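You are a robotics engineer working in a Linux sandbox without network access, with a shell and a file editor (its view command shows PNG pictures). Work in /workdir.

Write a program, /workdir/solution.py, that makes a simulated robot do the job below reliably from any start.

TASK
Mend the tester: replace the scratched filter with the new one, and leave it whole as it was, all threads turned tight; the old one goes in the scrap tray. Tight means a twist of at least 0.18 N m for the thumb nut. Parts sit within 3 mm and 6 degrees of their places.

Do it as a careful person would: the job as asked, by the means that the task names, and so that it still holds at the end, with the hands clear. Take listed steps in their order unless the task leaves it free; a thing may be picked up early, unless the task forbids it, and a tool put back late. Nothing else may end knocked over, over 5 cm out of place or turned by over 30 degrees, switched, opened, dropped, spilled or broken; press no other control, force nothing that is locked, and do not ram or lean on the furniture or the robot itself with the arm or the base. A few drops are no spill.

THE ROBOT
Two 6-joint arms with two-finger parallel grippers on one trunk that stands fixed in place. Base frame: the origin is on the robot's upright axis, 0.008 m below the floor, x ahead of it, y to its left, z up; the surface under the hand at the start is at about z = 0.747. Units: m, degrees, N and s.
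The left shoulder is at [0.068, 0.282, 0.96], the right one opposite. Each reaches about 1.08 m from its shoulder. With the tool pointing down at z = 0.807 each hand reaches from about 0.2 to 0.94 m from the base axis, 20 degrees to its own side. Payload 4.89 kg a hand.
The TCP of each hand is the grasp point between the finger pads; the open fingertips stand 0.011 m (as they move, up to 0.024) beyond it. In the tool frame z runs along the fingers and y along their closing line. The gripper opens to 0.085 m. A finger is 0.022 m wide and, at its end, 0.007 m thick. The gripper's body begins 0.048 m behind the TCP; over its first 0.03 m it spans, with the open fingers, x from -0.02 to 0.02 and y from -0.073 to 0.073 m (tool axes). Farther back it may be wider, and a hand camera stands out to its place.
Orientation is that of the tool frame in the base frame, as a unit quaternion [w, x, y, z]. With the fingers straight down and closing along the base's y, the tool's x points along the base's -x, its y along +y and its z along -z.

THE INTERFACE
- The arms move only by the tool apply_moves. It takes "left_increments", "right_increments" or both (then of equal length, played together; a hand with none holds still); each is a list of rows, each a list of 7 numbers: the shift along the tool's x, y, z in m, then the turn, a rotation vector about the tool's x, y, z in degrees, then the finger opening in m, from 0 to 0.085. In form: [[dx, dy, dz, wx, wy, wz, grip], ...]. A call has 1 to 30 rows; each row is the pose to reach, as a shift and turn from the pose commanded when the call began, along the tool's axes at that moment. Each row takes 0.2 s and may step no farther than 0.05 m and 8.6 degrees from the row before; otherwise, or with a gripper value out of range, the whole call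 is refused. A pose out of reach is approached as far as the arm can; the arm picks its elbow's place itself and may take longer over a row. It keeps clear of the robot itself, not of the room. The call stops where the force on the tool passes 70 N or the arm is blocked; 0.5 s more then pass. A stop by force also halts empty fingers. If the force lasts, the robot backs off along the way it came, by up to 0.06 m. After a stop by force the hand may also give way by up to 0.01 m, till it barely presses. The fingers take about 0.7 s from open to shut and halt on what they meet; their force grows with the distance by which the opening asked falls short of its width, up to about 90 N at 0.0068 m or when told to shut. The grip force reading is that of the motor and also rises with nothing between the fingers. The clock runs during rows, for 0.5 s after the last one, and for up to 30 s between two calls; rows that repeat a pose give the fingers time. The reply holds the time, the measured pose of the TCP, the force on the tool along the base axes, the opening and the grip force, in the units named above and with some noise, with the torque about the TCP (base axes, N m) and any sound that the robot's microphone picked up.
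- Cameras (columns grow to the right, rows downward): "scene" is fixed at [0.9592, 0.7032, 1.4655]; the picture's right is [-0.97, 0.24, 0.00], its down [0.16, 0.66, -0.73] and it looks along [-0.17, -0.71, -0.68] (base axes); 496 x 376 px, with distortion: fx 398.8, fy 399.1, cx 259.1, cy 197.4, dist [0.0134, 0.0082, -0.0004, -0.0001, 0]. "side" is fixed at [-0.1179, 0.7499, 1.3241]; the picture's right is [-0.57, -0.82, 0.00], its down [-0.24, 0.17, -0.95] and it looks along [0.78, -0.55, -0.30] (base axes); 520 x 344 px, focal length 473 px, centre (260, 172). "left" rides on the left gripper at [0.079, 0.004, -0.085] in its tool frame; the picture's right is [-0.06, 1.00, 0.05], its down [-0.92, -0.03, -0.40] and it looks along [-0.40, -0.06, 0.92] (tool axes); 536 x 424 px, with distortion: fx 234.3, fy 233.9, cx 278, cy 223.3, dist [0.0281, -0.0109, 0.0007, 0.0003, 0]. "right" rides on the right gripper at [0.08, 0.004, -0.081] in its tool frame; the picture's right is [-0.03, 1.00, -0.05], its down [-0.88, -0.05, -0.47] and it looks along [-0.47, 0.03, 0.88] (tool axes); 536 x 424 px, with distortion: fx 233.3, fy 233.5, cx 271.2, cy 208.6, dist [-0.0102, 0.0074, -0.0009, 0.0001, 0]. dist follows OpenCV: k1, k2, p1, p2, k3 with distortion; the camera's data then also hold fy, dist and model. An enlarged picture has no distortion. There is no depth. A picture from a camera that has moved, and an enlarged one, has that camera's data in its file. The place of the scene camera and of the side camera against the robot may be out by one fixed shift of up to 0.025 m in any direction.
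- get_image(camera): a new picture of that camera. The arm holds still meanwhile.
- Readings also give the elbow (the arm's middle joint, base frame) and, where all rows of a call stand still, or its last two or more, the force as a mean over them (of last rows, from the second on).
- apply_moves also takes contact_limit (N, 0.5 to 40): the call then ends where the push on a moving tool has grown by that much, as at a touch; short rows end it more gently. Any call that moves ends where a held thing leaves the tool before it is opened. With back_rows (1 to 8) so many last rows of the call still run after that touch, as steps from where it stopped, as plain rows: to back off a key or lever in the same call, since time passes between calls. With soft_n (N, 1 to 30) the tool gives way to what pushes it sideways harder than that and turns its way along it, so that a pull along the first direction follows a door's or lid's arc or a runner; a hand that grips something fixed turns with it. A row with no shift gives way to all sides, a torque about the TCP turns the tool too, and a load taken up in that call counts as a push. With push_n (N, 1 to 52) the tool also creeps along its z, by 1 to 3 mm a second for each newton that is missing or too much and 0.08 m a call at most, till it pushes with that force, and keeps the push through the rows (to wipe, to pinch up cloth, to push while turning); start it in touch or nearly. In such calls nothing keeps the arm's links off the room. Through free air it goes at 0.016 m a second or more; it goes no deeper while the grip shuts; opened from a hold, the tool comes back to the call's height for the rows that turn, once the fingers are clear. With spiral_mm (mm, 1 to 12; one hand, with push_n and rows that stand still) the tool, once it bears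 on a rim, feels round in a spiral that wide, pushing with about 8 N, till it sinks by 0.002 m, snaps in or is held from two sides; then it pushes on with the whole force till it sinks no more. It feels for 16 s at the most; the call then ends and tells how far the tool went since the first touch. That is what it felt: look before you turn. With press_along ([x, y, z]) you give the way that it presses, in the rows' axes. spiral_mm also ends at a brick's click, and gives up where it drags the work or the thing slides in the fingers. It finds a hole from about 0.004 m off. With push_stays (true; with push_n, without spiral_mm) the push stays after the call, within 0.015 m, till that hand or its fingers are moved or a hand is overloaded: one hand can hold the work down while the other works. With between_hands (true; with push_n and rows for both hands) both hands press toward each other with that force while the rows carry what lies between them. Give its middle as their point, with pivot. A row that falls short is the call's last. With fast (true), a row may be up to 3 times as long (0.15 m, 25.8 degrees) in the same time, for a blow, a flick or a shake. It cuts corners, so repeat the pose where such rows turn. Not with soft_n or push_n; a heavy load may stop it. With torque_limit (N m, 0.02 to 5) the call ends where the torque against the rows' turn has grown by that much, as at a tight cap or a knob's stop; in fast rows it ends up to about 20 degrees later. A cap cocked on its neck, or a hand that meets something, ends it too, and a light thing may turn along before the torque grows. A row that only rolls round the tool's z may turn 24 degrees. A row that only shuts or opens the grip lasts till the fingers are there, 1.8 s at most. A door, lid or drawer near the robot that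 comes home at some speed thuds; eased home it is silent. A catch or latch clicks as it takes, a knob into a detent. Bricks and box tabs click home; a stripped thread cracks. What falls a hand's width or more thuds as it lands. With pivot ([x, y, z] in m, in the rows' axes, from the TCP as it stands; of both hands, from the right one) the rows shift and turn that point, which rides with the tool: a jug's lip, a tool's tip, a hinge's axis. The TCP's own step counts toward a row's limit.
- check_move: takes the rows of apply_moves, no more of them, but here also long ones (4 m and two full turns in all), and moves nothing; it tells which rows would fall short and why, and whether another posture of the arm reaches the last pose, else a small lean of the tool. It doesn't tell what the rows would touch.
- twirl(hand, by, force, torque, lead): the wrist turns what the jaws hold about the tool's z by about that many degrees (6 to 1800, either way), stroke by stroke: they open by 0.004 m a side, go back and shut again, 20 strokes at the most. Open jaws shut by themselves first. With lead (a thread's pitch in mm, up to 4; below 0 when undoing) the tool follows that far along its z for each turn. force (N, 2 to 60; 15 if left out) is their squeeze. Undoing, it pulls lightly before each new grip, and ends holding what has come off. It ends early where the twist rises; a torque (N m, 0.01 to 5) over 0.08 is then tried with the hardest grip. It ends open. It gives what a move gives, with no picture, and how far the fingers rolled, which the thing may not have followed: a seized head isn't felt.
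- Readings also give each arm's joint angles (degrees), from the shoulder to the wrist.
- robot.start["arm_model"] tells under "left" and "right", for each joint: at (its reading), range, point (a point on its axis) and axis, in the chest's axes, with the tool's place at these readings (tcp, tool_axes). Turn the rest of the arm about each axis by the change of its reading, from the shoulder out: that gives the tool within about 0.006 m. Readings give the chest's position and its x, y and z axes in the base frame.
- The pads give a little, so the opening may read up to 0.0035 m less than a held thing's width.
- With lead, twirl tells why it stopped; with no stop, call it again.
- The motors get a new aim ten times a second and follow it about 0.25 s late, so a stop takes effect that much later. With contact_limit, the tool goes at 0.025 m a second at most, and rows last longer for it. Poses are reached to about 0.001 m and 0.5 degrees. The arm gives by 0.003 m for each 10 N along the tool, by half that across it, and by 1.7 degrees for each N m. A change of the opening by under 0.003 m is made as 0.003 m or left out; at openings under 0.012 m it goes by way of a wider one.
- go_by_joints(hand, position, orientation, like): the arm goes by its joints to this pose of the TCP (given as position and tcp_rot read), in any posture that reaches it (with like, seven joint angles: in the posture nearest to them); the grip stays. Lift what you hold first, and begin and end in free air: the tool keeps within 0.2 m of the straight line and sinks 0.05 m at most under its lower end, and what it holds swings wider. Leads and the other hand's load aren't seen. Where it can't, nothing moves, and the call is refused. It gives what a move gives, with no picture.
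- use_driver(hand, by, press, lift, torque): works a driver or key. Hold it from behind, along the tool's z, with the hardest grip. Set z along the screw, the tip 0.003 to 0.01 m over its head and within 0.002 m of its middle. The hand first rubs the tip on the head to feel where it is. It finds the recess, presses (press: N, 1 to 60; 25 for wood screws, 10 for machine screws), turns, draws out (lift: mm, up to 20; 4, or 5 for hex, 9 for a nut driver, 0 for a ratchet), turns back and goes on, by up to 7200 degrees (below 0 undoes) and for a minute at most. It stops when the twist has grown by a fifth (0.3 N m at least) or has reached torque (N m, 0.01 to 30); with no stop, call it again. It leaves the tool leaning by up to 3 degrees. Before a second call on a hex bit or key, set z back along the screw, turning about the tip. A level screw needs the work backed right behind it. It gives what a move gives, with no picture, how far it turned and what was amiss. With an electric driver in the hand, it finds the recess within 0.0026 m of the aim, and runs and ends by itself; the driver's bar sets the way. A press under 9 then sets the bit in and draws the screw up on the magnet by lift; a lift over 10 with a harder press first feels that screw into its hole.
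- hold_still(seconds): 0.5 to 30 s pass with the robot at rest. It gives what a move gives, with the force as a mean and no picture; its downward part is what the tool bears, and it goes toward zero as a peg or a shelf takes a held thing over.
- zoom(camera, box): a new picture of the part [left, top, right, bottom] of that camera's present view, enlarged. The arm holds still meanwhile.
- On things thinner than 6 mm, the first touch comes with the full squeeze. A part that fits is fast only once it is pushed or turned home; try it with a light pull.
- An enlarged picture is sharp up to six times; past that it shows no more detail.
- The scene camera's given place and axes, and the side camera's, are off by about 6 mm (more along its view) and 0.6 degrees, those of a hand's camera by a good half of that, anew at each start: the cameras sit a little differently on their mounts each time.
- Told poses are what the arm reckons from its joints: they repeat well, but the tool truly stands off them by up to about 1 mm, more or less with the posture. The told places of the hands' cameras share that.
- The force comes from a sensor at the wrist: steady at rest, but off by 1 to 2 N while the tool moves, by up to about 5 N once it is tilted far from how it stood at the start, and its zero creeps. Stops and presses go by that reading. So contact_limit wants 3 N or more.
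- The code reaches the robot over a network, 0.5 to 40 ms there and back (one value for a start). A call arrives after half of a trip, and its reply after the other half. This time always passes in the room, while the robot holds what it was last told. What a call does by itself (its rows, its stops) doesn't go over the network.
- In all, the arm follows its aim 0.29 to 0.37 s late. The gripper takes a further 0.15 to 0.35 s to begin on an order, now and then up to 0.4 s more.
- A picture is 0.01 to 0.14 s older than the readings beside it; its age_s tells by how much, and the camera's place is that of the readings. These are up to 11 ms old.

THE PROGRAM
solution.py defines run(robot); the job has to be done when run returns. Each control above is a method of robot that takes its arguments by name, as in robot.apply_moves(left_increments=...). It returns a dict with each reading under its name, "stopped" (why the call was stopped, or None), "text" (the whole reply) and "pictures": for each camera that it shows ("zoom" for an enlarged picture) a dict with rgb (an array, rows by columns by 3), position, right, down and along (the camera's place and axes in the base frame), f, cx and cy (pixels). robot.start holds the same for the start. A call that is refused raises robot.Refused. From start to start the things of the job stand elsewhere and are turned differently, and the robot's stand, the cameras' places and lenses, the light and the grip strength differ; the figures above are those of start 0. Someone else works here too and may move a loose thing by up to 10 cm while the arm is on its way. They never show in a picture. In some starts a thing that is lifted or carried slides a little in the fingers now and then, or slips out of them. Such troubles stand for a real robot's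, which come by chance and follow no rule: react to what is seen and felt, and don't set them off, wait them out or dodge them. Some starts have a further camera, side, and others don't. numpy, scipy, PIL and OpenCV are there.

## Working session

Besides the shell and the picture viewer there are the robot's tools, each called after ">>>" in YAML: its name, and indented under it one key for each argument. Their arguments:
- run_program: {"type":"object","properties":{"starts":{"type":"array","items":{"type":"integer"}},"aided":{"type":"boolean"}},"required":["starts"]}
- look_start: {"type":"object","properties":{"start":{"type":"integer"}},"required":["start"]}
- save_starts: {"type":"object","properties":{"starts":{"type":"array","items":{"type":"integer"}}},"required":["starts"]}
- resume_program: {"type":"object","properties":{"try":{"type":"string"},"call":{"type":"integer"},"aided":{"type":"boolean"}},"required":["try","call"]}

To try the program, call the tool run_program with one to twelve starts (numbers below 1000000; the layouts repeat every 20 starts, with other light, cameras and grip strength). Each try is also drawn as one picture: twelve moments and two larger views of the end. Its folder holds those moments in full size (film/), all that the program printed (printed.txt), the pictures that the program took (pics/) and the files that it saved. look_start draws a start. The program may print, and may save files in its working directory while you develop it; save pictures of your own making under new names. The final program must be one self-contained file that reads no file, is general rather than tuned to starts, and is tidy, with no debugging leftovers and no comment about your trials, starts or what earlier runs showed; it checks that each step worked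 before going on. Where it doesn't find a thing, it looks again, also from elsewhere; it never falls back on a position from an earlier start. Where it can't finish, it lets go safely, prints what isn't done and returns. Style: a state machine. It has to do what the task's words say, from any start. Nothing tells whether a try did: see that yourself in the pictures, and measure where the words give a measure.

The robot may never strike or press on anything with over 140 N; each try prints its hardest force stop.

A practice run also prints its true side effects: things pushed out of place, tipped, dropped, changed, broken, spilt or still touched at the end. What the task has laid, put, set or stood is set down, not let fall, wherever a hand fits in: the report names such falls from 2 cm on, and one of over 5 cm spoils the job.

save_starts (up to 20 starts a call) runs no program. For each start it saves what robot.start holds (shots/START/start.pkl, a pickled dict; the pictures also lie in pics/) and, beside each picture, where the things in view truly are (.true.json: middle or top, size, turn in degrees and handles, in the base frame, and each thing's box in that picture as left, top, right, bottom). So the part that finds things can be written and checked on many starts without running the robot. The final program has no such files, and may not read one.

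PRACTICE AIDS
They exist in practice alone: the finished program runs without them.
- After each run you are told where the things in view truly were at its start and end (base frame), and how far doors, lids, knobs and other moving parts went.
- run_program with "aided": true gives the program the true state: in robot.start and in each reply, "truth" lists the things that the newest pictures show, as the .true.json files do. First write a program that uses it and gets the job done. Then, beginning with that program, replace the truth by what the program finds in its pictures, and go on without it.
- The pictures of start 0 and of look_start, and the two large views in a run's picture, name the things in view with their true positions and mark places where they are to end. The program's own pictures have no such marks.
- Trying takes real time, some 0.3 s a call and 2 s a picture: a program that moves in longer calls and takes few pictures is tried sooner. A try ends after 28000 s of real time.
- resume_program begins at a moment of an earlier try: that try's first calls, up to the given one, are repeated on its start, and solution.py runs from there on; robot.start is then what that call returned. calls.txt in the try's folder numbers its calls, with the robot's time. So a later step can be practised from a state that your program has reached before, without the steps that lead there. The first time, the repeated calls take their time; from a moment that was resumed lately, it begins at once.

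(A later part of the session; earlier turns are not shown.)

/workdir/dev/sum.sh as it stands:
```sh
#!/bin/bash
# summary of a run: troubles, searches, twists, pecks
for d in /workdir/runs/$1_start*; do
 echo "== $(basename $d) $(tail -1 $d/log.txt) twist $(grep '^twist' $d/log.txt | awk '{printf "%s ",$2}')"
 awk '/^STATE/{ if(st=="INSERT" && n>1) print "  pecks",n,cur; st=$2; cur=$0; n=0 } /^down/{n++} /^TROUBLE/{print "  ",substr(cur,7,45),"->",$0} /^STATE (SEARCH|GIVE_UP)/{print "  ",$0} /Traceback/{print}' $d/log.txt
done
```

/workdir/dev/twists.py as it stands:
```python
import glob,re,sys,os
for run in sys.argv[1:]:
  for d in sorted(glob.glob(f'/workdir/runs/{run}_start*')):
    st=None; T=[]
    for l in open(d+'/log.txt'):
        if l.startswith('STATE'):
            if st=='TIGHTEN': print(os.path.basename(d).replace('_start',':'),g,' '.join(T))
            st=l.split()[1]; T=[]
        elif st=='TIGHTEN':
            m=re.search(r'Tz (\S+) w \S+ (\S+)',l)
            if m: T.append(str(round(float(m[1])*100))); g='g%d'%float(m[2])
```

```bash
cd /workdir && python dev/build.py
```

```text
2004 lines
```

>>> run_program:
  starts: [139,140,141,145,149,143,147,159]
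  aided: true

```text
start 139: the program ran to its end; ended at 1096 s after 612 calls; force stops 0; side effects: none; picture: runs/028_start139/film.png
truly, at the start (base frame, m): tester base middle [0.82, 0.139, 0.817], turned -67.0 degrees; new filter middle [0.833, -0.099, 0.759], turned -102.0 degrees; stage plate middle [0.82, 0.139, 0.802], turned -67.0 degrees; eyepiece bridge middle [0.82, 0.139, 0.871], turned -68.0 degrees; spacer tube middle [0.797, 0.194, 0.833], turned -67.0 degrees; spacer tube middle [0.843, 0.083, 0.833], turned -68.0 degrees; thumb nut middle [0.797, 0.194, 0.876], turned -67.0 degrees; thumb nut middle [0.843, 0.083, 0.876], turned -67.0 degrees; scratched filter middle [0.82, 0.139, 0.791], turned -68.0 degrees; scrap top [0.804, -0.219, 0.757], turned -123.0 degrees; yellow t-shirt middle [0.741, 0.554, 0.774], its own corners (two of the hem, then the upper outer ends) [[0.728, 0.632, 0.744], [0.744, 0.561, 0.743], [0.649, 0.494, 0.743], [0.811, 0.617, 0.743]], the middle of its top edge [0.727, 0.468, 0.747], 21% lying open
truly, at the end (base frame, m): tester base middle [0.82, 0.141, 0.817], turned -68.0 degrees; new filter middle [0.82, 0.141, 0.791], turned 139.0 degrees; stage plate middle [0.82, 0.141, 0.802], turned -68.0 degrees; eyepiece bridge middle [0.821, 0.141, 0.871], turned -68.0 degrees; spacer tube middle [0.799, 0.197, 0.833], turned -68.0 degrees; spacer tube middle [0.843, 0.085, 0.833], turned -69.0 degrees; thumb nut middle [0.798, 0.196, 0.876], turned 47.0 degrees; thumb nut middle [0.842, 0.085, 0.876], turned 51.0 degrees; scratched filter middle [0.799, -0.22, 0.763], turned 130.0 degrees; scrap top [0.804, -0.219, 0.757], turned -123.0 degrees

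start 140: the program ran to its end; ended at 970 s after 580 calls; force stops 0; side effects: none; picture: runs/028_start140/film.png
truly, at the start (base frame, m): tester base middle [0.877, 0.111, 0.818], turned -101.0 degrees; new filter middle [0.983, 0.058, 0.763], turned 33.0 degrees; stage plate middle [0.877, 0.111, 0.804], turned -101.0 degrees; eyepiece bridge middle [0.877, 0.111, 0.869], turned -101.0 degrees; spacer tube middle [0.889, 0.166, 0.833], turned -101.0 degrees; spacer tube middle [0.866, 0.055, 0.833], turned -101.0 degrees; thumb nut middle [0.889, 0.166, 0.874], turned 58.0 degrees; thumb nut middle [0.866, 0.055, 0.874], turned 120.0 degrees; scratched filter middle [0.877, 0.111, 0.794], turned -101.0 degrees; scrap top [0.909, -0.178, 0.762], turned -83.0 degrees
truly, at the end (base frame, m): tester base middle [0.877, 0.11, 0.818], turned -102.0 degrees; new filter middle [0.877, 0.111, 0.794], turned 134.0 degrees; stage plate middle [0.878, 0.11, 0.804], turned -102.0 degrees; eyepiece bridge middle [0.877, 0.11, 0.869], turned -103.0 degrees; spacer tube middle [0.889, 0.165, 0.833], turned -102.0 degrees; spacer tube middle [0.865, 0.056, 0.833], turned 2.0 degrees; thumb nut middle [0.889, 0.165, 0.874], turned -174.0 degrees; thumb nut middle [0.865, 0.055, 0.874], turned -87.0 degrees; scratched filter middle [0.911, -0.178, 0.767], turned -129.0 degrees; scrap top [0.909, -0.178, 0.762], turned -83.0 degrees

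start 141: the program ran to its end; ended at 1130 s after 624 calls; force stops 0; side effects: none; picture: runs/028_start141/film.png
truly, at the start (base frame, m): tester base middle [0.84, 0.081, 0.806], turned -57.0 degrees; new filter middle [0.968, 0.123, 0.752], turned -131.0 degrees; stage plate middle [0.84, 0.081, 0.792], turned -57.0 degrees; eyepiece bridge middle [0.84, 0.081, 0.856], turned -57.0 degrees; spacer tube middle [0.809, 0.128, 0.822], turned -57.0 degrees; spacer tube middle [0.87, 0.035, 0.822], turned -57.0 degrees; thumb nut middle [0.809, 0.128, 0.863], turned 116.0 degrees; thumb nut middle [0.87, 0.035, 0.862], turned 75.0 degrees; scratched filter middle [0.84, 0.081, 0.782], turned -57.0 degrees; scrap top [1.004, -0.15, 0.751], turned -32.0 degrees; yellow t-shirt middle [0.613, 0.489, 0.768], its own corners (two of the hem, then the upper outer ends) [[0.568, 0.554, 0.738], [0.612, 0.497, 0.738], [0.554, 0.396, 0.738], [0.65, 0.576, 0.738]], the middle of its top edge [0.637, 0.405, 0.742], 21% lying open
truly, at the end (base frame, m): tester base middle [0.841, 0.081, 0.806], turned -57.0 degrees; new filter middle [0.841, 0.081, 0.782], turned 0.0 degrees; stage plate middle [0.841, 0.081, 0.792], turned -57.0 degrees; eyepiece bridge middle [0.841, 0.081, 0.856], turned -57.0 degrees; spacer tube middle [0.811, 0.128, 0.821], turned -59.0 degrees; spacer tube middle [0.872, 0.034, 0.821], turned -44.0 degrees; thumb nut middle [0.811, 0.127, 0.861], turned -55.0 degrees; thumb nut middle [0.871, 0.034, 0.861], turned -129.0 degrees; scratched filter middle [1.004, -0.15, 0.756], turned 132.0 degrees; scrap top [1.004, -0.15, 0.751], turned -32.0 degrees; yellow t-shirt middle [0.613, 0.489, 0.768], its own corners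 (two of the hem, then the upper outer ends) [[0.568, 0.554, 0.738], [0.612, 0.497, 0.738], [0.554, 0.396, 0.738], [0.65, 0.576, 0.738]], the middle of its top edge [0.637, 0.405, 0.742], 21% lying open
carry: stopped on the way: stopped in row 8 (left hand): the held thing left the tool; the commanded pose is now the measured one

start 145: the program ran to its end; ended at 1023 s after 600 calls; force stops 0; side effects: none; picture: runs/028_start145/film.png
truly, at the start (base frame, m): tester base middle [0.848, 0.061, 0.815], turned -87.0 degrees; new filter middle [0.915, 0.176, 0.758], turned -144.0 degrees; stage plate middle [0.848, 0.061, 0.8], turned -87.0 degrees; eyepiece bridge middle [0.848, 0.061, 0.868], turned -87.0 degrees; spacer tube middle [0.845, 0.12, 0.831], turned -87.0 degrees; spacer tube middle [0.851, 0.002, 0.831], turned -87.0 degrees; thumb nut middle [0.845, 0.12, 0.874], turned -87.0 degrees; thumb nut middle [0.851, 0.002, 0.875], turned 9.0 degrees; scratched filter middle [0.848, 0.061, 0.79], turned -87.0 degrees; scrap top [0.913, -0.151, 0.756], turned 172.0 degrees
truly, at the end (base frame, m): tester base middle [0.846, 0.062, 0.815], turned -91.0 degrees; new filter middle [0.846, 0.061, 0.79], turned 86.0 degrees; stage plate middle [0.846, 0.061, 0.8], turned -91.0 degrees; eyepiece bridge middle [0.846, 0.062, 0.868], turned -91.0 degrees; spacer tube middle [0.847, 0.121, 0.831], turned -91.0 degrees; spacer tube middle [0.845, 0.003, 0.831], turned -91.0 degrees; thumb nut middle [0.847, 0.121, 0.874], turned 167.0 degrees; thumb nut middle [0.845, 0.003, 0.874], turned -48.0 degrees; scratched filter middle [0.908, -0.151, 0.762], turned -82.0 degrees; scrap top [0.913, -0.151, 0.756], turned 172.0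 degrees

start 149: the program ran to its end; ended at 1030 s after 603 calls; force stops 0; side effects: none; picture: runs/028_start149/film.png
truly, at the start (base frame, m): tester base middle [0.873, 0.096, 0.82], turned -92.0 degrees; new filter middle [0.922, -0.078, 0.765], turned 68.0 degrees; stage plate middle [0.873, 0.096, 0.805], turned -92.0 degrees; eyepiece bridge middle [0.873, 0.096, 0.87], turned -92.0 degrees; spacer tube middle [0.875, 0.152, 0.835], turned -92.0 degrees; spacer tube middle [0.871, 0.04, 0.835], turned -92.0 degrees; thumb nut middle [0.875, 0.152, 0.875], turned 27.0 degrees; thumb nut middle [0.871, 0.04, 0.875], turned -92.0 degrees; scratched filter middle [0.873, 0.096, 0.795], turned -92.0 degrees; scrap top [0.918, -0.169, 0.763], turned -17.0 degrees
truly, at the end (base frame, m): tester base middle [0.878, 0.096, 0.82], turned -102.0 degrees; new filter middle [0.879, 0.096, 0.796], turned 32.0 degrees; stage plate middle [0.879, 0.096, 0.805], turned -102.0 degrees; eyepiece bridge middle [0.879, 0.096, 0.87], turned -102.0 degrees; spacer tube middle [0.89, 0.151, 0.835], turned -100.0 degrees; spacer tube middle [0.868, 0.041, 0.835], turned -102.0 degrees; thumb nut middle [0.89, 0.151, 0.875], turned 149.0 degrees; thumb nut middle [0.867, 0.041, 0.875], turned -1.0 degrees

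start 143: the program ran to its end; ended at 1074 s after 580 calls; force stops 0; side effects: none; picture: runs/028_start143/film.png
truly, at the start (base frame, m): tester base middle [0.694, -0.093, 0.808], turned -108.0 degrees; new filter middle [0.708, -0.242, 0.753], turned -136.0 degrees; stage plate middle [0.694, -0.093, 0.794], turned -108.0 degrees; eyepiece bridge middle [0.694, -0.093, 0.858], turned -108.0 degrees; spacer tube middle [0.711, -0.04, 0.823], turned -108.0 degrees; spacer tube middle [0.676, -0.146, 0.823], turned -108.0 degrees; thumb nut middle [0.711, -0.04, 0.864], turned 18.0 degrees; thumb nut middle [0.676, -0.146, 0.864], turned 85.0 degrees; scratched filter middle [0.694, -0.093, 0.783], turned -108.0 degrees; scrap top [0.694, -0.381, 0.752], turned -72.0 degrees; scrap tray middle [0.694, -0.381, 0.759], turned -72.0 degrees; teal cloth middle [0.681, -0.56, 0.761], its own corners [[0.678, -0.517, 0.742], [0.595, -0.523, 0.756], [0.658, -0.509, 0.791], [0.815, -0.57, 0.738]], 18% lying open
truly, at the end (base frame, m): tester base middle [0.706, -0.097, 0.808], turned -119.0 degrees; new filter middle [0.705, -0.098, 0.783], turned -70.0 degrees; stage plate middle [0.706, -0.097, 0.794], turned -119.0 degrees; eyepiece bridge middle [0.706, -0.097, 0.858], turned -119.0 degrees; spacer tube middle [0.733, -0.048, 0.823], turned -112.0 degrees; spacer tube middle [0.678, -0.147, 0.823], turned -22.0 degrees; thumb nut middle [0.733, -0.048, 0.863], turned 139.0 degrees; thumb nut middle [0.679, -0.147, 0.863], turned -163.0 degrees; scratched filter middle [0.695, -0.381, 0.757], turned -177.0 degrees; scrap top [0.694, -0.381, 0.752], turned -72.0 degrees; scrap tray middle [0.694, -0.381, 0.759], turned -72.0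 degrees

start 147: the program ran to its end; ended at 989 s after 559 calls; force stops 0; side effects: none; picture: runs/028_start147/film.png
truly, at the start (base frame, m): tester base middle [0.789, 0.093, 0.804], turned -111.0 degrees; new filter middle [0.899, -0.057, 0.748], turned -39.0 degrees; stage plate middle [0.789, 0.093, 0.789], turned -111.0 degrees; eyepiece bridge middle [0.789, 0.093, 0.855], turned -111.0 degrees; spacer tube middle [0.81, 0.147, 0.819], turned -111.0 degrees; spacer tube middle [0.768, 0.039, 0.819], turned -111.0 degrees; thumb nut middle [0.81, 0.147, 0.861], turned -111.0 degrees; thumb nut middle [0.768, 0.039, 0.861], turned -111.0 degrees; scratched filter middle [0.789, 0.093, 0.779], turned -111.0 degrees; scrap top [0.866, -0.166, 0.746], turned 16.0 degrees; work board middle [0.779, 0.085, 0.744], turned -70.0 degrees
truly, at the end (base frame, m): tester base middle [0.783, 0.089, 0.804], turned -112.0 degrees; new filter middle [0.783, 0.089, 0.779], turned -50.0 degrees; stage plate middle [0.783, 0.09, 0.789], turned -112.0 degrees; eyepiece bridge middle [0.784, 0.089, 0.855], turned -112.0 degrees; spacer tube middle [0.805, 0.143, 0.819], turned -112.0 degrees; spacer tube middle [0.761, 0.035, 0.819], turned -112.0 degrees; thumb nut middle [0.804, 0.143, 0.861], turned -104.0 degrees; thumb nut middle [0.762, 0.036, 0.861], turned -58.0 degrees; scratched filter middle [0.866, -0.167, 0.752], turned -178.0 degrees; scrap top [0.866, -0.167, 0.746], turned 16.0 degrees

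start 159: the program ran to its end; ended at 1026 s after 581 calls; force stops 0; side effects: none; picture: runs/028_start159/film.png
truly, at the start (base frame, m): tester base middle [0.82, 0.138, 0.817], turned -68.0 degrees; new filter middle [0.833, -0.099, 0.759], turned -102.0 degrees; stage plate middle [0.82, 0.138, 0.802], turned -67.0 degrees; eyepiece bridge middle [0.82, 0.138, 0.871], turned -67.0 degrees; spacer tube middle [0.797, 0.194, 0.833], turned -67.0 degrees; spacer tube middle [0.843, 0.083, 0.833], turned -67.0 degrees; thumb nut middle [0.797, 0.194, 0.876], turned -68.0 degrees; thumb nut middle [0.843, 0.083, 0.876], turned -68.0 degrees; scratched filter middle [0.82, 0.138, 0.791], turned -68.0 degrees; scrap top [0.804, -0.219, 0.757], turned -123.0 degrees; yellow t-shirt middle [0.741, 0.553, 0.774], its own corners (two of the hem, then the upper outer ends) [[0.728, 0.631, 0.744], [0.744, 0.561, 0.743], [0.649, 0.494, 0.743], [0.812, 0.616, 0.743]], the middle of its top edge [0.728, 0.467, 0.747], 21% lying open; scrap tray middle [0.804, -0.219, 0.764], turned -123.0 degrees; work board middle [0.78, 0.057, 0.755], turned -85.0 degrees
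truly, at the end (base frame, m): tester base middle [0.815, 0.138, 0.817], turned -73.0 degrees; new filter middle [0.814, 0.139, 0.791], turned 134.0 degrees; stage plate middle [0.814, 0.139, 0.802], turned -74.0 degrees; eyepiece bridge middle [0.815, 0.139, 0.871], turned -73.0 degrees; spacer tube middle [0.798, 0.196, 0.833], turned -74.0 degrees; spacer tube middle [0.832, 0.081, 0.833], turned -74.0 degrees; thumb nut middle [0.798, 0.196, 0.876], turned 8.0 degrees; thumb nut middle [0.832, 0.081, 0.876], turned 14.0 degrees; scratched filter middle [0.806, -0.219, 0.763], turned -33.0 degrees; scrap top [0.804, -0.219, 0.757], turned -123.0 degrees
```

```bash
cd /workdir && bash dev/sum.sh 028; python dev/basemove.py 028_start143 028_start149 028_start147 028_start159 028_start145; cat dev/basemove.py
```

```text
== 028_start139 real time 2074 cpu 51 twist 0.26 0.28 
   STATE SEARCH spacer tube @405
== 028_start140 real time 1930 cpu 32 twist 0.28 0.32 
== 028_start141 real time 2375 cpu 50 twist 0.27 0.26 
   CARRY eyepiece bridge @159 -> TROUBLE stopped on the way: stopped in row 8 (left hand): the held thing left the tool; the commanded pose is now the measured one
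   STATE SEARCH eyepiece bridge @164
  pecks 2 STATE INSERT stage plate @380 err [0.5 1.4 0.4] tilt 0
== 028_start143 real time 2222 cpu 35 twist 0.28 0.28 
  pecks 2 STATE INSERT new filter @291 err [-0.2  0.1  0.6] tilt 0
   STATE SEARCH thumb nut @487
== 028_start145 real time 2078 cpu 31 twist 0.26 0.27 
  pecks 2 STATE INSERT new filter @324 err [-0.4  0.5  0.6] tilt 0
== 028_start147 real time 1993 cpu 32 twist 0.3 0.28 
== 028_start149 real time 2071 cpu 38 twist 0.3 0.29 
   STATE SEARCH thumb nut @514
== 028_start159 real time 1947 cpu 32 twist 0.27 0.26 
028_start143 #460:[3, -1, 0, -3, 0] #474:[3, 0, 0, -3, 0] #478:[3, -3, 0, -3, 0] #560:[3, -1, 0, -2, 0]
028_start149 #502:[2, 0, 0, -3, 0] #507:[3, 0, 0, -3, 0] #588:[1, 0, 0, -3, 0]
028_start147 #267:[-4, -2, 0, 0, 0] #276:[-3, -2, 0, 1, 0]
028_start159 #567:[-2, 1, 0, -3, 0] #574:[-3, -1, 0, -2, 0]
028_start145 #571:[0, 1, 0, -4, 0] #573:[-3, -2, 0, 3, 0] #579:[0, 2, 0, -3, 0]
exec(open('/workdir/dev/env.py').read())
for name in sys.argv[1:]:
    L=load(name); last=None; out=[]
    for c,kw,o in L:
        for t in o.get('truth') or []:
            if t['name']=='tester base':
                x=np.r_[np.array(t['centre'])*1e3,t['yaw'],t['tilt']]
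                if last is None: last=x
                if np.abs(x-last).max()>2.5: out.append(f"#{o['n']}:{(x-last).round().astype(int).tolist()}"); last=x
    print(name,*out)
```

View /workdir/runs/028_start149/film.png

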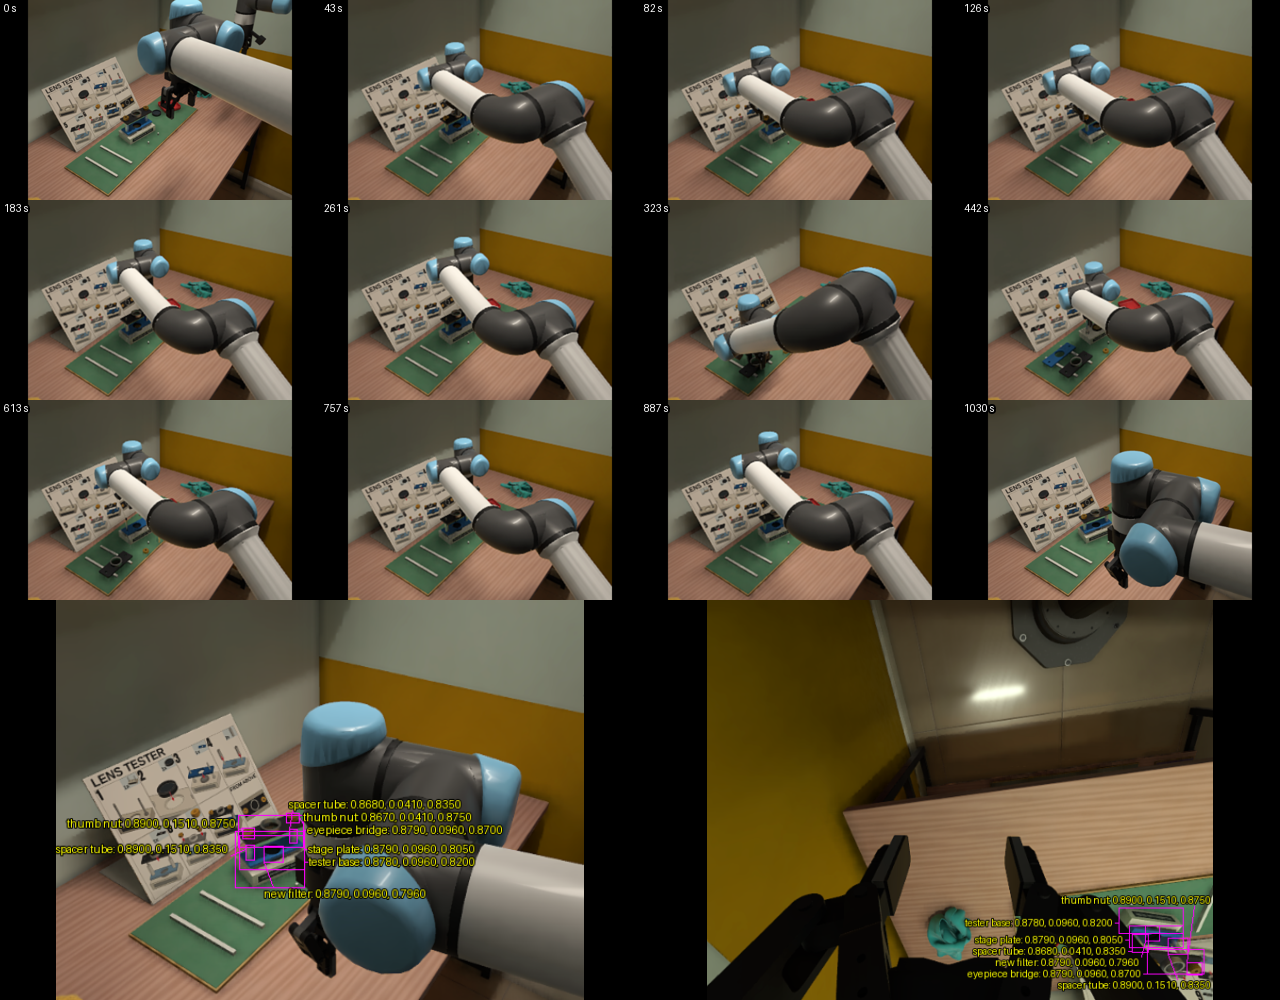

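```bash
cd /workdir && awk '/#440 /,/#490 /' runs/028_start143/log.txt | cut -c1-200
```

```text
   #440 t=764.7 r n=15 [0.0 0.0 -0.0|0 0 -336|33.2] 677.0 -146.5 885.6 F 0.4 0.5 0.1 Tz 0.0 w 33.6 0.4 j -168
   #441 t=766.0 r n=1 [0.0 0.0 0.0|0 0 0|21.2] 677.1 -146.7 885.7 F 0.5 0.24 0.28 Tz 0.0 w 25.3 29.5 j -168
   #442 t=768.7 r n=10 [0.0 0.0 0.8|0 0 233|21.2] torq=0.1 677.1 -146.0 885.0 F -0.1 1.3 -0.2 Tz 0.02 w 25.3 29.8 j 65
left 2.11
   #443 t=773.7 r n=21 [0.0 0.0 0.4|0 0 103|21.2] torq=0.1 677.1 -146.5 884.5 F 0.3 0.0 0.3 Tz 0.01 w 25.3 28.9 j 168
left 1.61
   #444 t=775.0 r n=1 [0.0 0.0 0.0|0 0 0|33.2] 677.2 -146.5 884.6 F 0.19 0.17 0.11 Tz 0.0 w 33.9 0.6 j 168
   #445 t=778.7 r n=15 [0.0 0.0 -0.0|0 0 -336|33.2] 677.0 -146.4 884.6 F 0.1 0.4 0.3 Tz -0.01 w 33.9 0.0 j -168
   #446 t=780.1 r n=1 [0.0 0.0 0.0|0 0 0|21.2] 677.1 -146.7 884.7 F 0.34 0.0 0.38 Tz -0.02 w 25.0 26.3 j -168
   #447 t=787.2 r n=30 [0.0 0.0 0.5|0 0 150|21.2] torq=0.1 676.8 -146.3 884.2 F 0.2 0.6 0.1 Tz 0.02 w 25.0 25.7 j -18
left 1.31
   #448 t=793.9 r n=30 [0.0 0.0 0.5|0 0 150|21.2] torq=0.1 677.2 -146.2 883.8 F 1.0 0.5 0.3 Tz 0.02 w 25.0 25.2 j 132
left 0.91
   #449 t=796.3 r n=8 [0.0 0.0 0.1|0 0 36|21.2] torq=0.1 677.5 -146.5 883.7 F 0.1 0.2 -0.5 Tz 0.02 w 25.0 26.0 j 168
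left 0.81
   #450 t=797.6 r n=1 [0.0 0.0 0.0|0 0 0|33.2] 677.2 -146.3 883.7 F 0.38 0.15 -0.14 Tz -0.01 w 33.6 0.1 j 168
   #451 t=801.3 r n=15 [0.0 0.0 -0.0|0 0 -336|33.2] 677.0 -146.2 883.6 F 0.4 0.7 -0.4 Tz 0.0 w 33.6 0.1 j -168
   #452 t=802.6 r n=1 [0.0 0.0 0.0|0 0 0|21.2] 677.1 -146.4 883.7 F 0.35 0.29 -0.26 Tz 0.01 w 24.3 25.5 j -168
   #453 t=809.4 r n=30 [0.0 0.0 0.5|0 0 150|21.2] torq=0.1 676.3 -146.3 883.1 F -0.3 0.6 -0.1 Tz 0.01 w 24.3 25.4 j -18
left 0.21
   #454 t=816.1 r n=30 [0.0 0.0 0.5|0 0 150|21.2] torq=0.1 676.6 -146.1 882.6 F 0.4 -0.1 0.2 Tz 0.01 w 24.3 25.0 j 132
left -0.29
   #455 t=818.5 r n=8 [0.0 0.0 0.1|0 0 36|21.2] torq=0.1 677.1 -146.6 882.7 F 0.7 0.1 0.2 Tz 0.03 w 24.3 25.4 j 168
left -0.19
   #456 t=819.8 r n=1 [0.0 0.0 0.0|0 0 0|33.2] 677.1 -146.5 882.3 F 0.59 0.58 -0.08 Tz 0.01 w 33.6 0.0 j 168
   #457 t=823.5 r n=15 [0.0 0.0 -0.0|0 0 -336|33.2] 676.8 -146.4 882.3 F 0.4 0.5 0.2 Tz 0.0 w 33.6 0.2 j -168
   #458 t=824.9 r n=1 [0.0 0.0 0.0|0 0 0|21.2] 676.9 -146.6 882.4 F 0.5 0.15 0.35 Tz 0.01 w 25.0 27.7 j -168
   #459 t=831.6 r n=30 [0.0 0.0 0.5|0 0 150|21.2] torq=0.1 676.3 -146.3 882.0 F 0.0 0.6 -0.2 Tz 0.02 w 25.0 27.5 j -18
left -0.89
   #460 t=834.9 r n=30 [0.0 0.0 0.5|0 0 150|21.2] torq=0.1 676.1 -146.1 881.8 F 0.5 0.3 0.5 Tz -0.1 w 25.0 26.8 j 39 stopped:row 13 ): the torque grew by the amount asked; the co
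   #461 zoom right [227, 203, 334, 288]
nut [-0.57  0.66  1.23] 1.0
left 0.14
STATE TIGHTEN thumb nut @461
   #462 t=836.8 r n=1 [0.0 0.0 0.0|0 0 0|33.2] 676.1 -146.1 881.9 F 0.38 0.25 -0.01 Tz 0.0 w 33.6 0.1 j 39
   #463 t=837.7 r n=1 [0.0 0.0 0.0|0 0 0|33.2] 676.1 -146.1 881.8 F 0.31 0.3 0.02 Tz 0.0 w 33.6 0.0 j 39
   #464 t=840.0 r n=1 [0.0 0.0 0.0|0 0 0|16.2] 676.0 -146.1 881.9 F 0.29 0.22 0.24 Tz 0.04 w 25.0 93.4 j 39
   #465 t=841.1 r n=2 [0.0 0.0 6.0|0 0 0|16.2] 676.1 -146.1 881.9 F -3.4 -1.2 13.8 Tz -0.01 w 25.0 93.3 j 39
   #466 t=842.0 r n=1 [0.0 0.0 0.0|0 0 2|16.2] 676.1 -146.1 881.9 F -2.1 0.1 12.0 Tz 0.1 w 25.0 93.4 j 40
   #467 t=843.0 r n=1 [0.0 0.0 0.0|0 0 2|16.2] 676.1 -146.1 881.9 F -0.7 0.5 10.8 Tz 0.15 w 25.0 93.9 j 42
   #468 t=843.9 r n=1 [0.0 0.0 0.0|0 0 2|16.2] 676.1 -146.1 881.9 F -3.9 -2.5 14.3 Tz 0.08 w 25.0 93.6 j 43
   #469 t=844.8 r n=1 [0.0 0.0 0.0|0 0 2|16.2] 676.2 -146.0 881.9 F -3.6 -0.7 13.1 Tz 0.13 w 25.0 93.7 j 45
   #470 t=845.7 r n=1 [0.0 0.0 0.0|0 0 2|16.2] 676.2 -146.0 881.9 F -2.8 0.0 13.4 Tz 0.14 w 25.0 93.1 j 46
   #471 t=846.7 r n=1 [0.0 0.0 0.0|0 0 2|16.2] 676.2 -146.0 881.9 F -2.1 -0.6 12.8 Tz 0.18 w 25.0 93.5 j 48
   #472 t=847.6 r n=1 [0.0 0.0 0.0|0 0 2|16.2] 676.3 -145.9 881.9 F -3.0 -2.1 13.9 Tz 0.09 w 25.0 92.8 j 49
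   #473 t=848.5 r n=1 [0.0 0.0 0.0|0 0 2|16.2] 677.0 -145.5 881.7 F -0.8 1.6 11.0 Tz 0.2 w 25.0 93.1 j 50
   #474 t=849.5 r n=1 [0.0 0.0 0.0|0 0 2|16.2] 677.0 -145.5 881.7 F 0.3 1.5 12.2 Tz 0.24 w 25.0 93.1 j 52
   #475 t=850.4 r n=1 [0.0 0.0 0.0|0 0 2|16.2] 677.1 -145.7 881.7 F 1.0 0.6 12.2 Tz 0.27 w 25.0 92.7 j 54
   #476 t=851.3 r n=1 [0.0 0.0 0.0|0 0 2|16.2] 677.2 -145.9 881.7 F 0.5 1.0 12.3 Tz 0.22 w 25.0 93.3 j 55
   #477 t=852.2 r n=1 [0.0 0.0 0.0|0 0 2|16.2] 677.3 -146.2 881.8 F 0.6 0.5 12.3 Tz 0.24 w 25.0 93.2 j 56
   #478 t=853.2 r n=1 [0.0 0.0 0.0|0 0 2|16.2] 677.3 -146.3 881.8 F 1.9 -1.6 12.0 Tz 0.25 w 25.0 93.2 j 58
   #479 t=854.1 r n=1 [0.0 0.0 0.0|0 0 2|16.2] 677.3 -146.4 881.8 F 1.2 -1.1 12.5 Tz 0.31 w 25.0 93.2 j 60
   #480 t=855.1 r n=1 [0.0 0.0 0.0|0 0 2|16.2] 677.4 -146.4 881.8 F 0.9 -1.3 12.7 Tz 0.34 w 25.0 93.2 j 61
   #481 t=856.1 r n=1 [0.0 0.0 0.0|0 0 2|16.2] 677.4 -146.6 881.8 F 1.2 -1.4 12.8 Tz 0.23 w 25.0 93.3 j 62
   #482 t=857.0 r n=1 [0.0 0.0 0.0|0 0 2|16.2] 677.4 -146.9 881.7 F 1.5 -0.9 10.7 Tz 0.28 w 25.0 93.1 j 64
twist 0.28 0.1 6.0 [([0.599, -0.205, 0.755], 67.0, 0), ([0.678, -0.147, 0.863], -162.0, 0)] [([0.704, -0.098, 0.808], -118.0, 0)]
   #483 t=858.1 r n=2 [0.0 0.0 -5.9|0 0 0|16.2] 677.2 -147.0 881.8 F 3.0 -0.4 0.3 Tz 0.03 w 25.0 92.7 j 64
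STATE RELEASE thumb nut @483
   #484 t=859.5 r n=1 [0.0 0.0 0.0|0 0 0|33.2] 676.5 -145.4 881.3 F 0.95 -0.2 -0.01 Tz 0.0 w 32.6 0.1 j 64
   #485 t=860.8 r n=3 [-0.0 0.0 -15.0|-0 0 -0|33.2] 676.5 -145.5 896.6 F 0.1 0.9 -0.6 Tz -0.02 w 32.6 0.1 j 64
STATE VERIFY thumb nut @485
   #486 t=862.5 r n=5 [-0.1 0.0 -25.0|0 0 0|33.2] 676.4 -145.5 921.4 F 0.19 0.46 -0.1 Tz -0.01 w 32.6 0.1 j 64
   #487 zoom right [208, 50, 464, 253]
tester [692.8889 -92.7672 747.6188] -107.54
tester [695.7882 -92.978  747.6188] -110.54 0.17
STATE CHOOSE thumb nut @487 err [-0.2 -0.1 -0. ] tilt 0
STATE SEARCH thumb nut @487
   #488 t=868.8 r n=26 [39.3 50.0 -5.6|-0 0 -168|33.2] 691.2 -84.5 927.1 F 0.15 0.22 -0.01 Tz 0.01 w 33.3 0.1 j -99
   #489 get_image right
   #490 t=873.0 r n=17 [-112.3 59.7 -40.0|0 0 100|33.2] 587.5 -10.1 966.9 F 0.52 0.14 -0.17 Tz -0.01 w 32.6 0.1 j 10
```

```bash
cd /workdir && awk '/#480 /,/#516 /' runs/028_start149/log.txt | cut -c1-200; python dev/twists.py 028
```

```text
   #480 t=814.9 l n=30 [0.0 0.0 0.5|0 0 150|21.2] torq=0.1 871.1 40.8 895.6 F -0.3 0.0 0.5 Tz 0.0 w 25.2 45.5 j -132
left 0.34
   #481 t=817.2 l n=8 [0.0 0.0 0.1|0 0 36|21.2] torq=0.1 870.8 40.8 895.5 F -0.4 -0.3 0.3 Tz 0.0 w 25.2 45.9 j -168
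left 0.24
   #482 t=818.4 l n=1 [0.0 0.0 0.0|0 0 0|33.2] 870.8 40.7 895.6 F -0.33 -0.51 0.25 Tz 0.0 w 34.1 0.2 j -168
   #483 t=822.0 l n=15 [0.0 0.0 -0.0|0 0 -336|33.2] 870.9 40.9 895.3 F -0.2 -0.4 0.1 Tz -0.01 w 34.1 0.0 j 168
   #484 t=823.5 l n=1 [0.0 0.0 0.0|0 0 0|21.2] 870.9 40.8 895.5 F -0.31 -0.42 -0.1 Tz 0.0 w 24.7 36.3 j 168
   #485 t=830.9 l n=30 [0.0 0.0 0.5|0 0 150|21.2] torq=0.1 871.3 40.7 895.0 F -0.2 0.3 -0.2 Tz 0.01 w 24.7 36.0 j 18
left -0.26
   #486 t=833.0 l n=30 [0.0 0.0 0.5|0 0 150|21.2] torq=0.1 870.6 40.9 894.7 F -1.3 -0.8 0.1 Tz -0.09 w 24.7 36.4 j -9 stopped:row 6 ( the torque grew by the amount asked; the comm
   #487 zoom left [181, 214, 289, 299]
nut [ 0.24 -0.38  0.27] 0.99
left -0.29
STATE TIGHTEN thumb nut @487
   #488 t=834.4 l n=1 [0.0 0.0 0.0|0 0 0|33.2] 870.6 40.9 894.8 F -0.38 0.23 0.28 Tz -0.01 w 34.1 0.5 j -9
   #489 t=835.2 l n=1 [0.0 0.0 0.0|0 0 0|33.2] 870.6 40.9 894.7 F -0.37 0.25 0.33 Tz -0.01 w 33.6 0.1 j -9
   #490 t=837.2 l n=1 [0.0 0.0 0.0|0 0 0|16.2] 870.6 40.9 894.8 F -0.36 0.34 0.43 Tz -0.01 w 24.7 93.3 j -8
   #491 t=838.3 l n=2 [0.0 0.0 6.0|0 0 0|16.2] 870.6 40.9 894.8 F 0.2 -0.1 10.6 Tz 0.01 w 24.7 93.6 j -8
   #492 t=839.1 l n=1 [0.0 0.0 0.0|0 0 2|16.2] 870.6 40.9 894.8 F 0.9 -0.4 10.1 Tz 0.1 w 24.7 93.0 j -10
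   #493 t=840.0 l n=1 [0.0 0.0 0.0|0 0 2|16.2] 870.6 40.9 894.8 F 0.8 0.0 10.3 Tz 0.13 w 24.7 93.0 j -11
   #494 t=840.8 l n=1 [0.0 0.0 0.0|0 0 2|16.2] 870.5 40.9 894.8 F 0.7 -0.5 10.2 Tz 0.15 w 24.7 93.1 j -13
   #495 t=841.6 l n=1 [0.0 0.0 0.0|0 0 2|16.2] 870.5 40.8 894.8 F 0.4 0.2 9.9 Tz 0.13 w 24.7 93.1 j -14
   #496 t=842.5 l n=1 [0.0 0.0 0.0|0 0 2|16.2] 870.4 40.7 894.8 F -0.5 -1.5 9.9 Tz 0.14 w 24.7 92.8 j -16
   #497 t=843.3 l n=1 [0.0 0.0 0.0|0 0 2|16.2] 870.5 40.5 894.8 F -2.1 -0.1 9.6 Tz 0.16 w 24.7 93.2 j -17
   #498 t=844.1 l n=1 [0.0 0.0 0.0|0 0 2|16.2] 870.3 40.1 894.9 F -0.5 -0.3 10.4 Tz 0.07 w 24.7 93.0 j -19
   #499 t=845.0 l n=1 [0.0 0.0 0.0|0 0 2|16.2] 870.4 40.1 894.9 F -3.5 -2.8 10.4 Tz 0.11 w 24.7 93.6 j -20
   #500 t=845.8 l n=1 [0.0 0.0 0.0|0 0 2|16.2] 870.5 40.1 894.9 F -3.9 -3.0 10.3 Tz 0.16 w 24.7 92.7 j -22
   #501 t=846.8 l n=2 [0.0 0.0 1.5|0 0 0|16.2] 870.5 40.1 894.8 F -4.9 -2.1 12.2 Tz 0.04 w 24.7 93.2 j -22
   #502 t=848.0 l n=1 [0.0 0.0 0.0|0 0 2|16.2] 870.5 40.1 894.8 F 0.1 -4.4 13.7 Tz 0.16 w 24.7 92.8 j -23
   #503 t=848.8 l n=1 [0.0 0.0 0.0|0 0 2|16.2] 870.6 40.1 894.8 F -2.3 1.6 12.3 Tz 0.24 w 24.7 93.3 j -24
   #504 t=849.6 l n=1 [0.0 0.0 0.0|0 0 2|16.2] 870.5 40.1 894.8 F -5.6 -0.8 12.8 Tz 0.22 w 24.7 93.1 j -26
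   #505 t=850.5 l n=1 [0.0 0.0 0.0|0 0 2|16.2] 870.7 40.2 894.7 F -4.2 -1.3 13.4 Tz 0.19 w 24.7 92.9 j -28
   #506 t=851.3 l n=1 [0.0 0.0 0.0|0 0 2|16.2] 870.2 40.1 894.7 F -2.2 0.1 12.3 Tz 0.3 w 24.7 92.7 j -29
   #507 t=852.2 l n=1 [0.0 0.0 0.0|0 0 2|16.2] 870.4 40.3 894.7 F -3.4 0.3 10.8 Tz 0.29 w 24.7 92.8 j -31
   #508 t=853.0 l n=1 [0.0 0.0 0.0|0 0 2|16.2] 870.3 40.2 894.7 F -2.2 -1.9 10.9 Tz 0.24 w 24.7 93.0 j -32
   #509 t=853.8 l n=1 [0.0 0.0 0.0|0 0 2|16.2] 870.5 40.5 894.7 F -1.6 -2.0 11.6 Tz 0.31 w 24.7 92.9 j -34
twist 0.3 0.0 7.5 [([0.781, -0.03, 0.767], 46.0, 0), ([0.87, 0.04, 0.875], 1.0, 0)] [([0.879, 0.096, 0.82], -99.0, 0)]
   #510 t=854.9 l n=2 [0.0 0.0 -7.5|0 0 0|16.2] 870.3 40.4 894.7 F -1.6 -2.3 0.8 Tz 0.08 w 24.7 92.6 j -34
STATE RELEASE thumb nut @510
   #511 t=855.9 l n=1 [0.0 0.0 0.0|0 0 0|33.2] 871.1 41.2 894.6 F -0.39 -0.46 0.11 Tz 0.01 w 33.1 0.4 j -34
   #512 t=856.9 l n=2 [0.0 0.0 -14.2|0 -0 0|33.2] 871.0 41.0 909.0 F -0.3 0.2 -0.5 Tz -0.01 w 33.1 0.0 j -34
STATE VERIFY thumb nut @512
   #513 t=858.6 l n=5 [0.0 0.1 -25.0|0 0 0|33.2] 870.9 41.1 933.8 F -0.6 -0.24 -0.16 Tz -0.01 w 33.6 0.3 j -34
   #514 zoom left [134, 0, 482, 274]
tester [872.5546  96.8195 759.6195] -91.71
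tester [875.4433  96.9065 759.6195] -94.67 0.2
STATE CHOOSE thumb nut @514 err [0.3 0.8 0.1] tilt 0
STATE SEARCH thumb nut @514
   #515 t=863.9 l n=22 [47.6 45.9 -5.3|0 0 -138|33.2] 876.2 106.2 939.7 F -0.46 -0.4 0.24 Tz 0.0 w 33.1 0.1 j 99
   #516 get_image left
028:139 g30 -1 1 1 1 12 13 16 18 19 21 24 27 30 35 24
028:139 g31 0 -1 -2 -2 11 12 17 18 20 17 24 27 24 34 30 23
028:140 g70 -1 0 0 -1 8 11 6 4 13 9 4 14 7 25 23 16 29 28 34 -5
028:140 g67 0 0 -6 2 12 12 2 1 12 2 18 21 25 15 34 34 32 -10
028:141 g43 -2 -2 -3 -1 13 15 18 20 21 22 25 27 29 21
028:141 g44 -2 -1 -4 3 13 15 16 20 20 22 25 25 26 17
028:143 g92 0 0 4 -1 10 15 8 13 14 18 9 20 24 27 22 24 25 31 34 23 28 3
028:143 g92 1 1 1 0 16 18 21 21 26 29 31 34 18
028:145 g46 1 0 0 0 8 10 12 11 13 15 17 19 22 21 23 26 30 32 11
028:145 g48 -1 -1 0 -1 10 8 13 10 16 18 16 26 22 30 28 2
028:147 g63 -3 -4 -1 0 -4 5 8 6 14 15 14 19 15 26 27 26 7
028:147 g63 -3 -4 4 -5 8 13 12 15 12 24 18 24 25 20
028:149 g92 -1 -1 -1 1 10 13 15 13 14 16 7 11 16 4 16 24 22 19 30 29 24 31 8
028:149 g90 -1 -1 -6 -6 7 10 11 12 15 18 24 24 19 28 32 24 38 21
028:159 g89 1 0 0 1 17 19 20 24 27 28 33 20
028:159 g90 1 0 9 12 12 7 -10 -12 16 14 23 23 3 18 28 20 26 34 17
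```

```bash
cd /workdir && cat dev/exp5.py && python dev/build.py exp=dev/exp5.py
```

```text
# fault injection for testing the recovery: the fingers open for a moment somewhere on the way
_rng=np.random.default_rng(); _seen=set(); _travel=Job.travel
def _drop_travel(self,goal,*t):
    hand=self.hand; key=len(self.steps)
    if not hand.load or key in _seen: return _travel(self,goal,*t)
    _seen.add(key)
    if _rng.random()>(0.45 if hand.load.shape in (NUT,TUBE) else 0.7 if hand.load.shape is BRIDGE else 0.4): return _travel(self,goal,*t)
    path=[]; a=hand.aim
    for c in self.planner.route(hand,goal): path+=hand.line(a,c,0.025); a=c
    k=int(_rng.integers(3,max(4,min(len(path)-1,24))))
    path=(path+[path[-1]]*4)[:k+3]; rows=[]
    for i,p in enumerate(path):
        s=hand.aim.inverse()@p; rows.append([*map(float,np.r_[s.p,turn_vector(s.R)]),float(hand.opening if i<k else hand.load.width+3*MM)])
    r=hand.link.call('apply_moves',**{hand.side+'_increments':rows}); hand.aim=hand.pose if r['stopped'] else path[-1]
    hand.grip(hand.opening); note('DROPPED',hand.load.name,(hand.pose@hand.hold).p)
    raise Trouble('DROP')
Job.travel=_drop_travel
2022 lines
```

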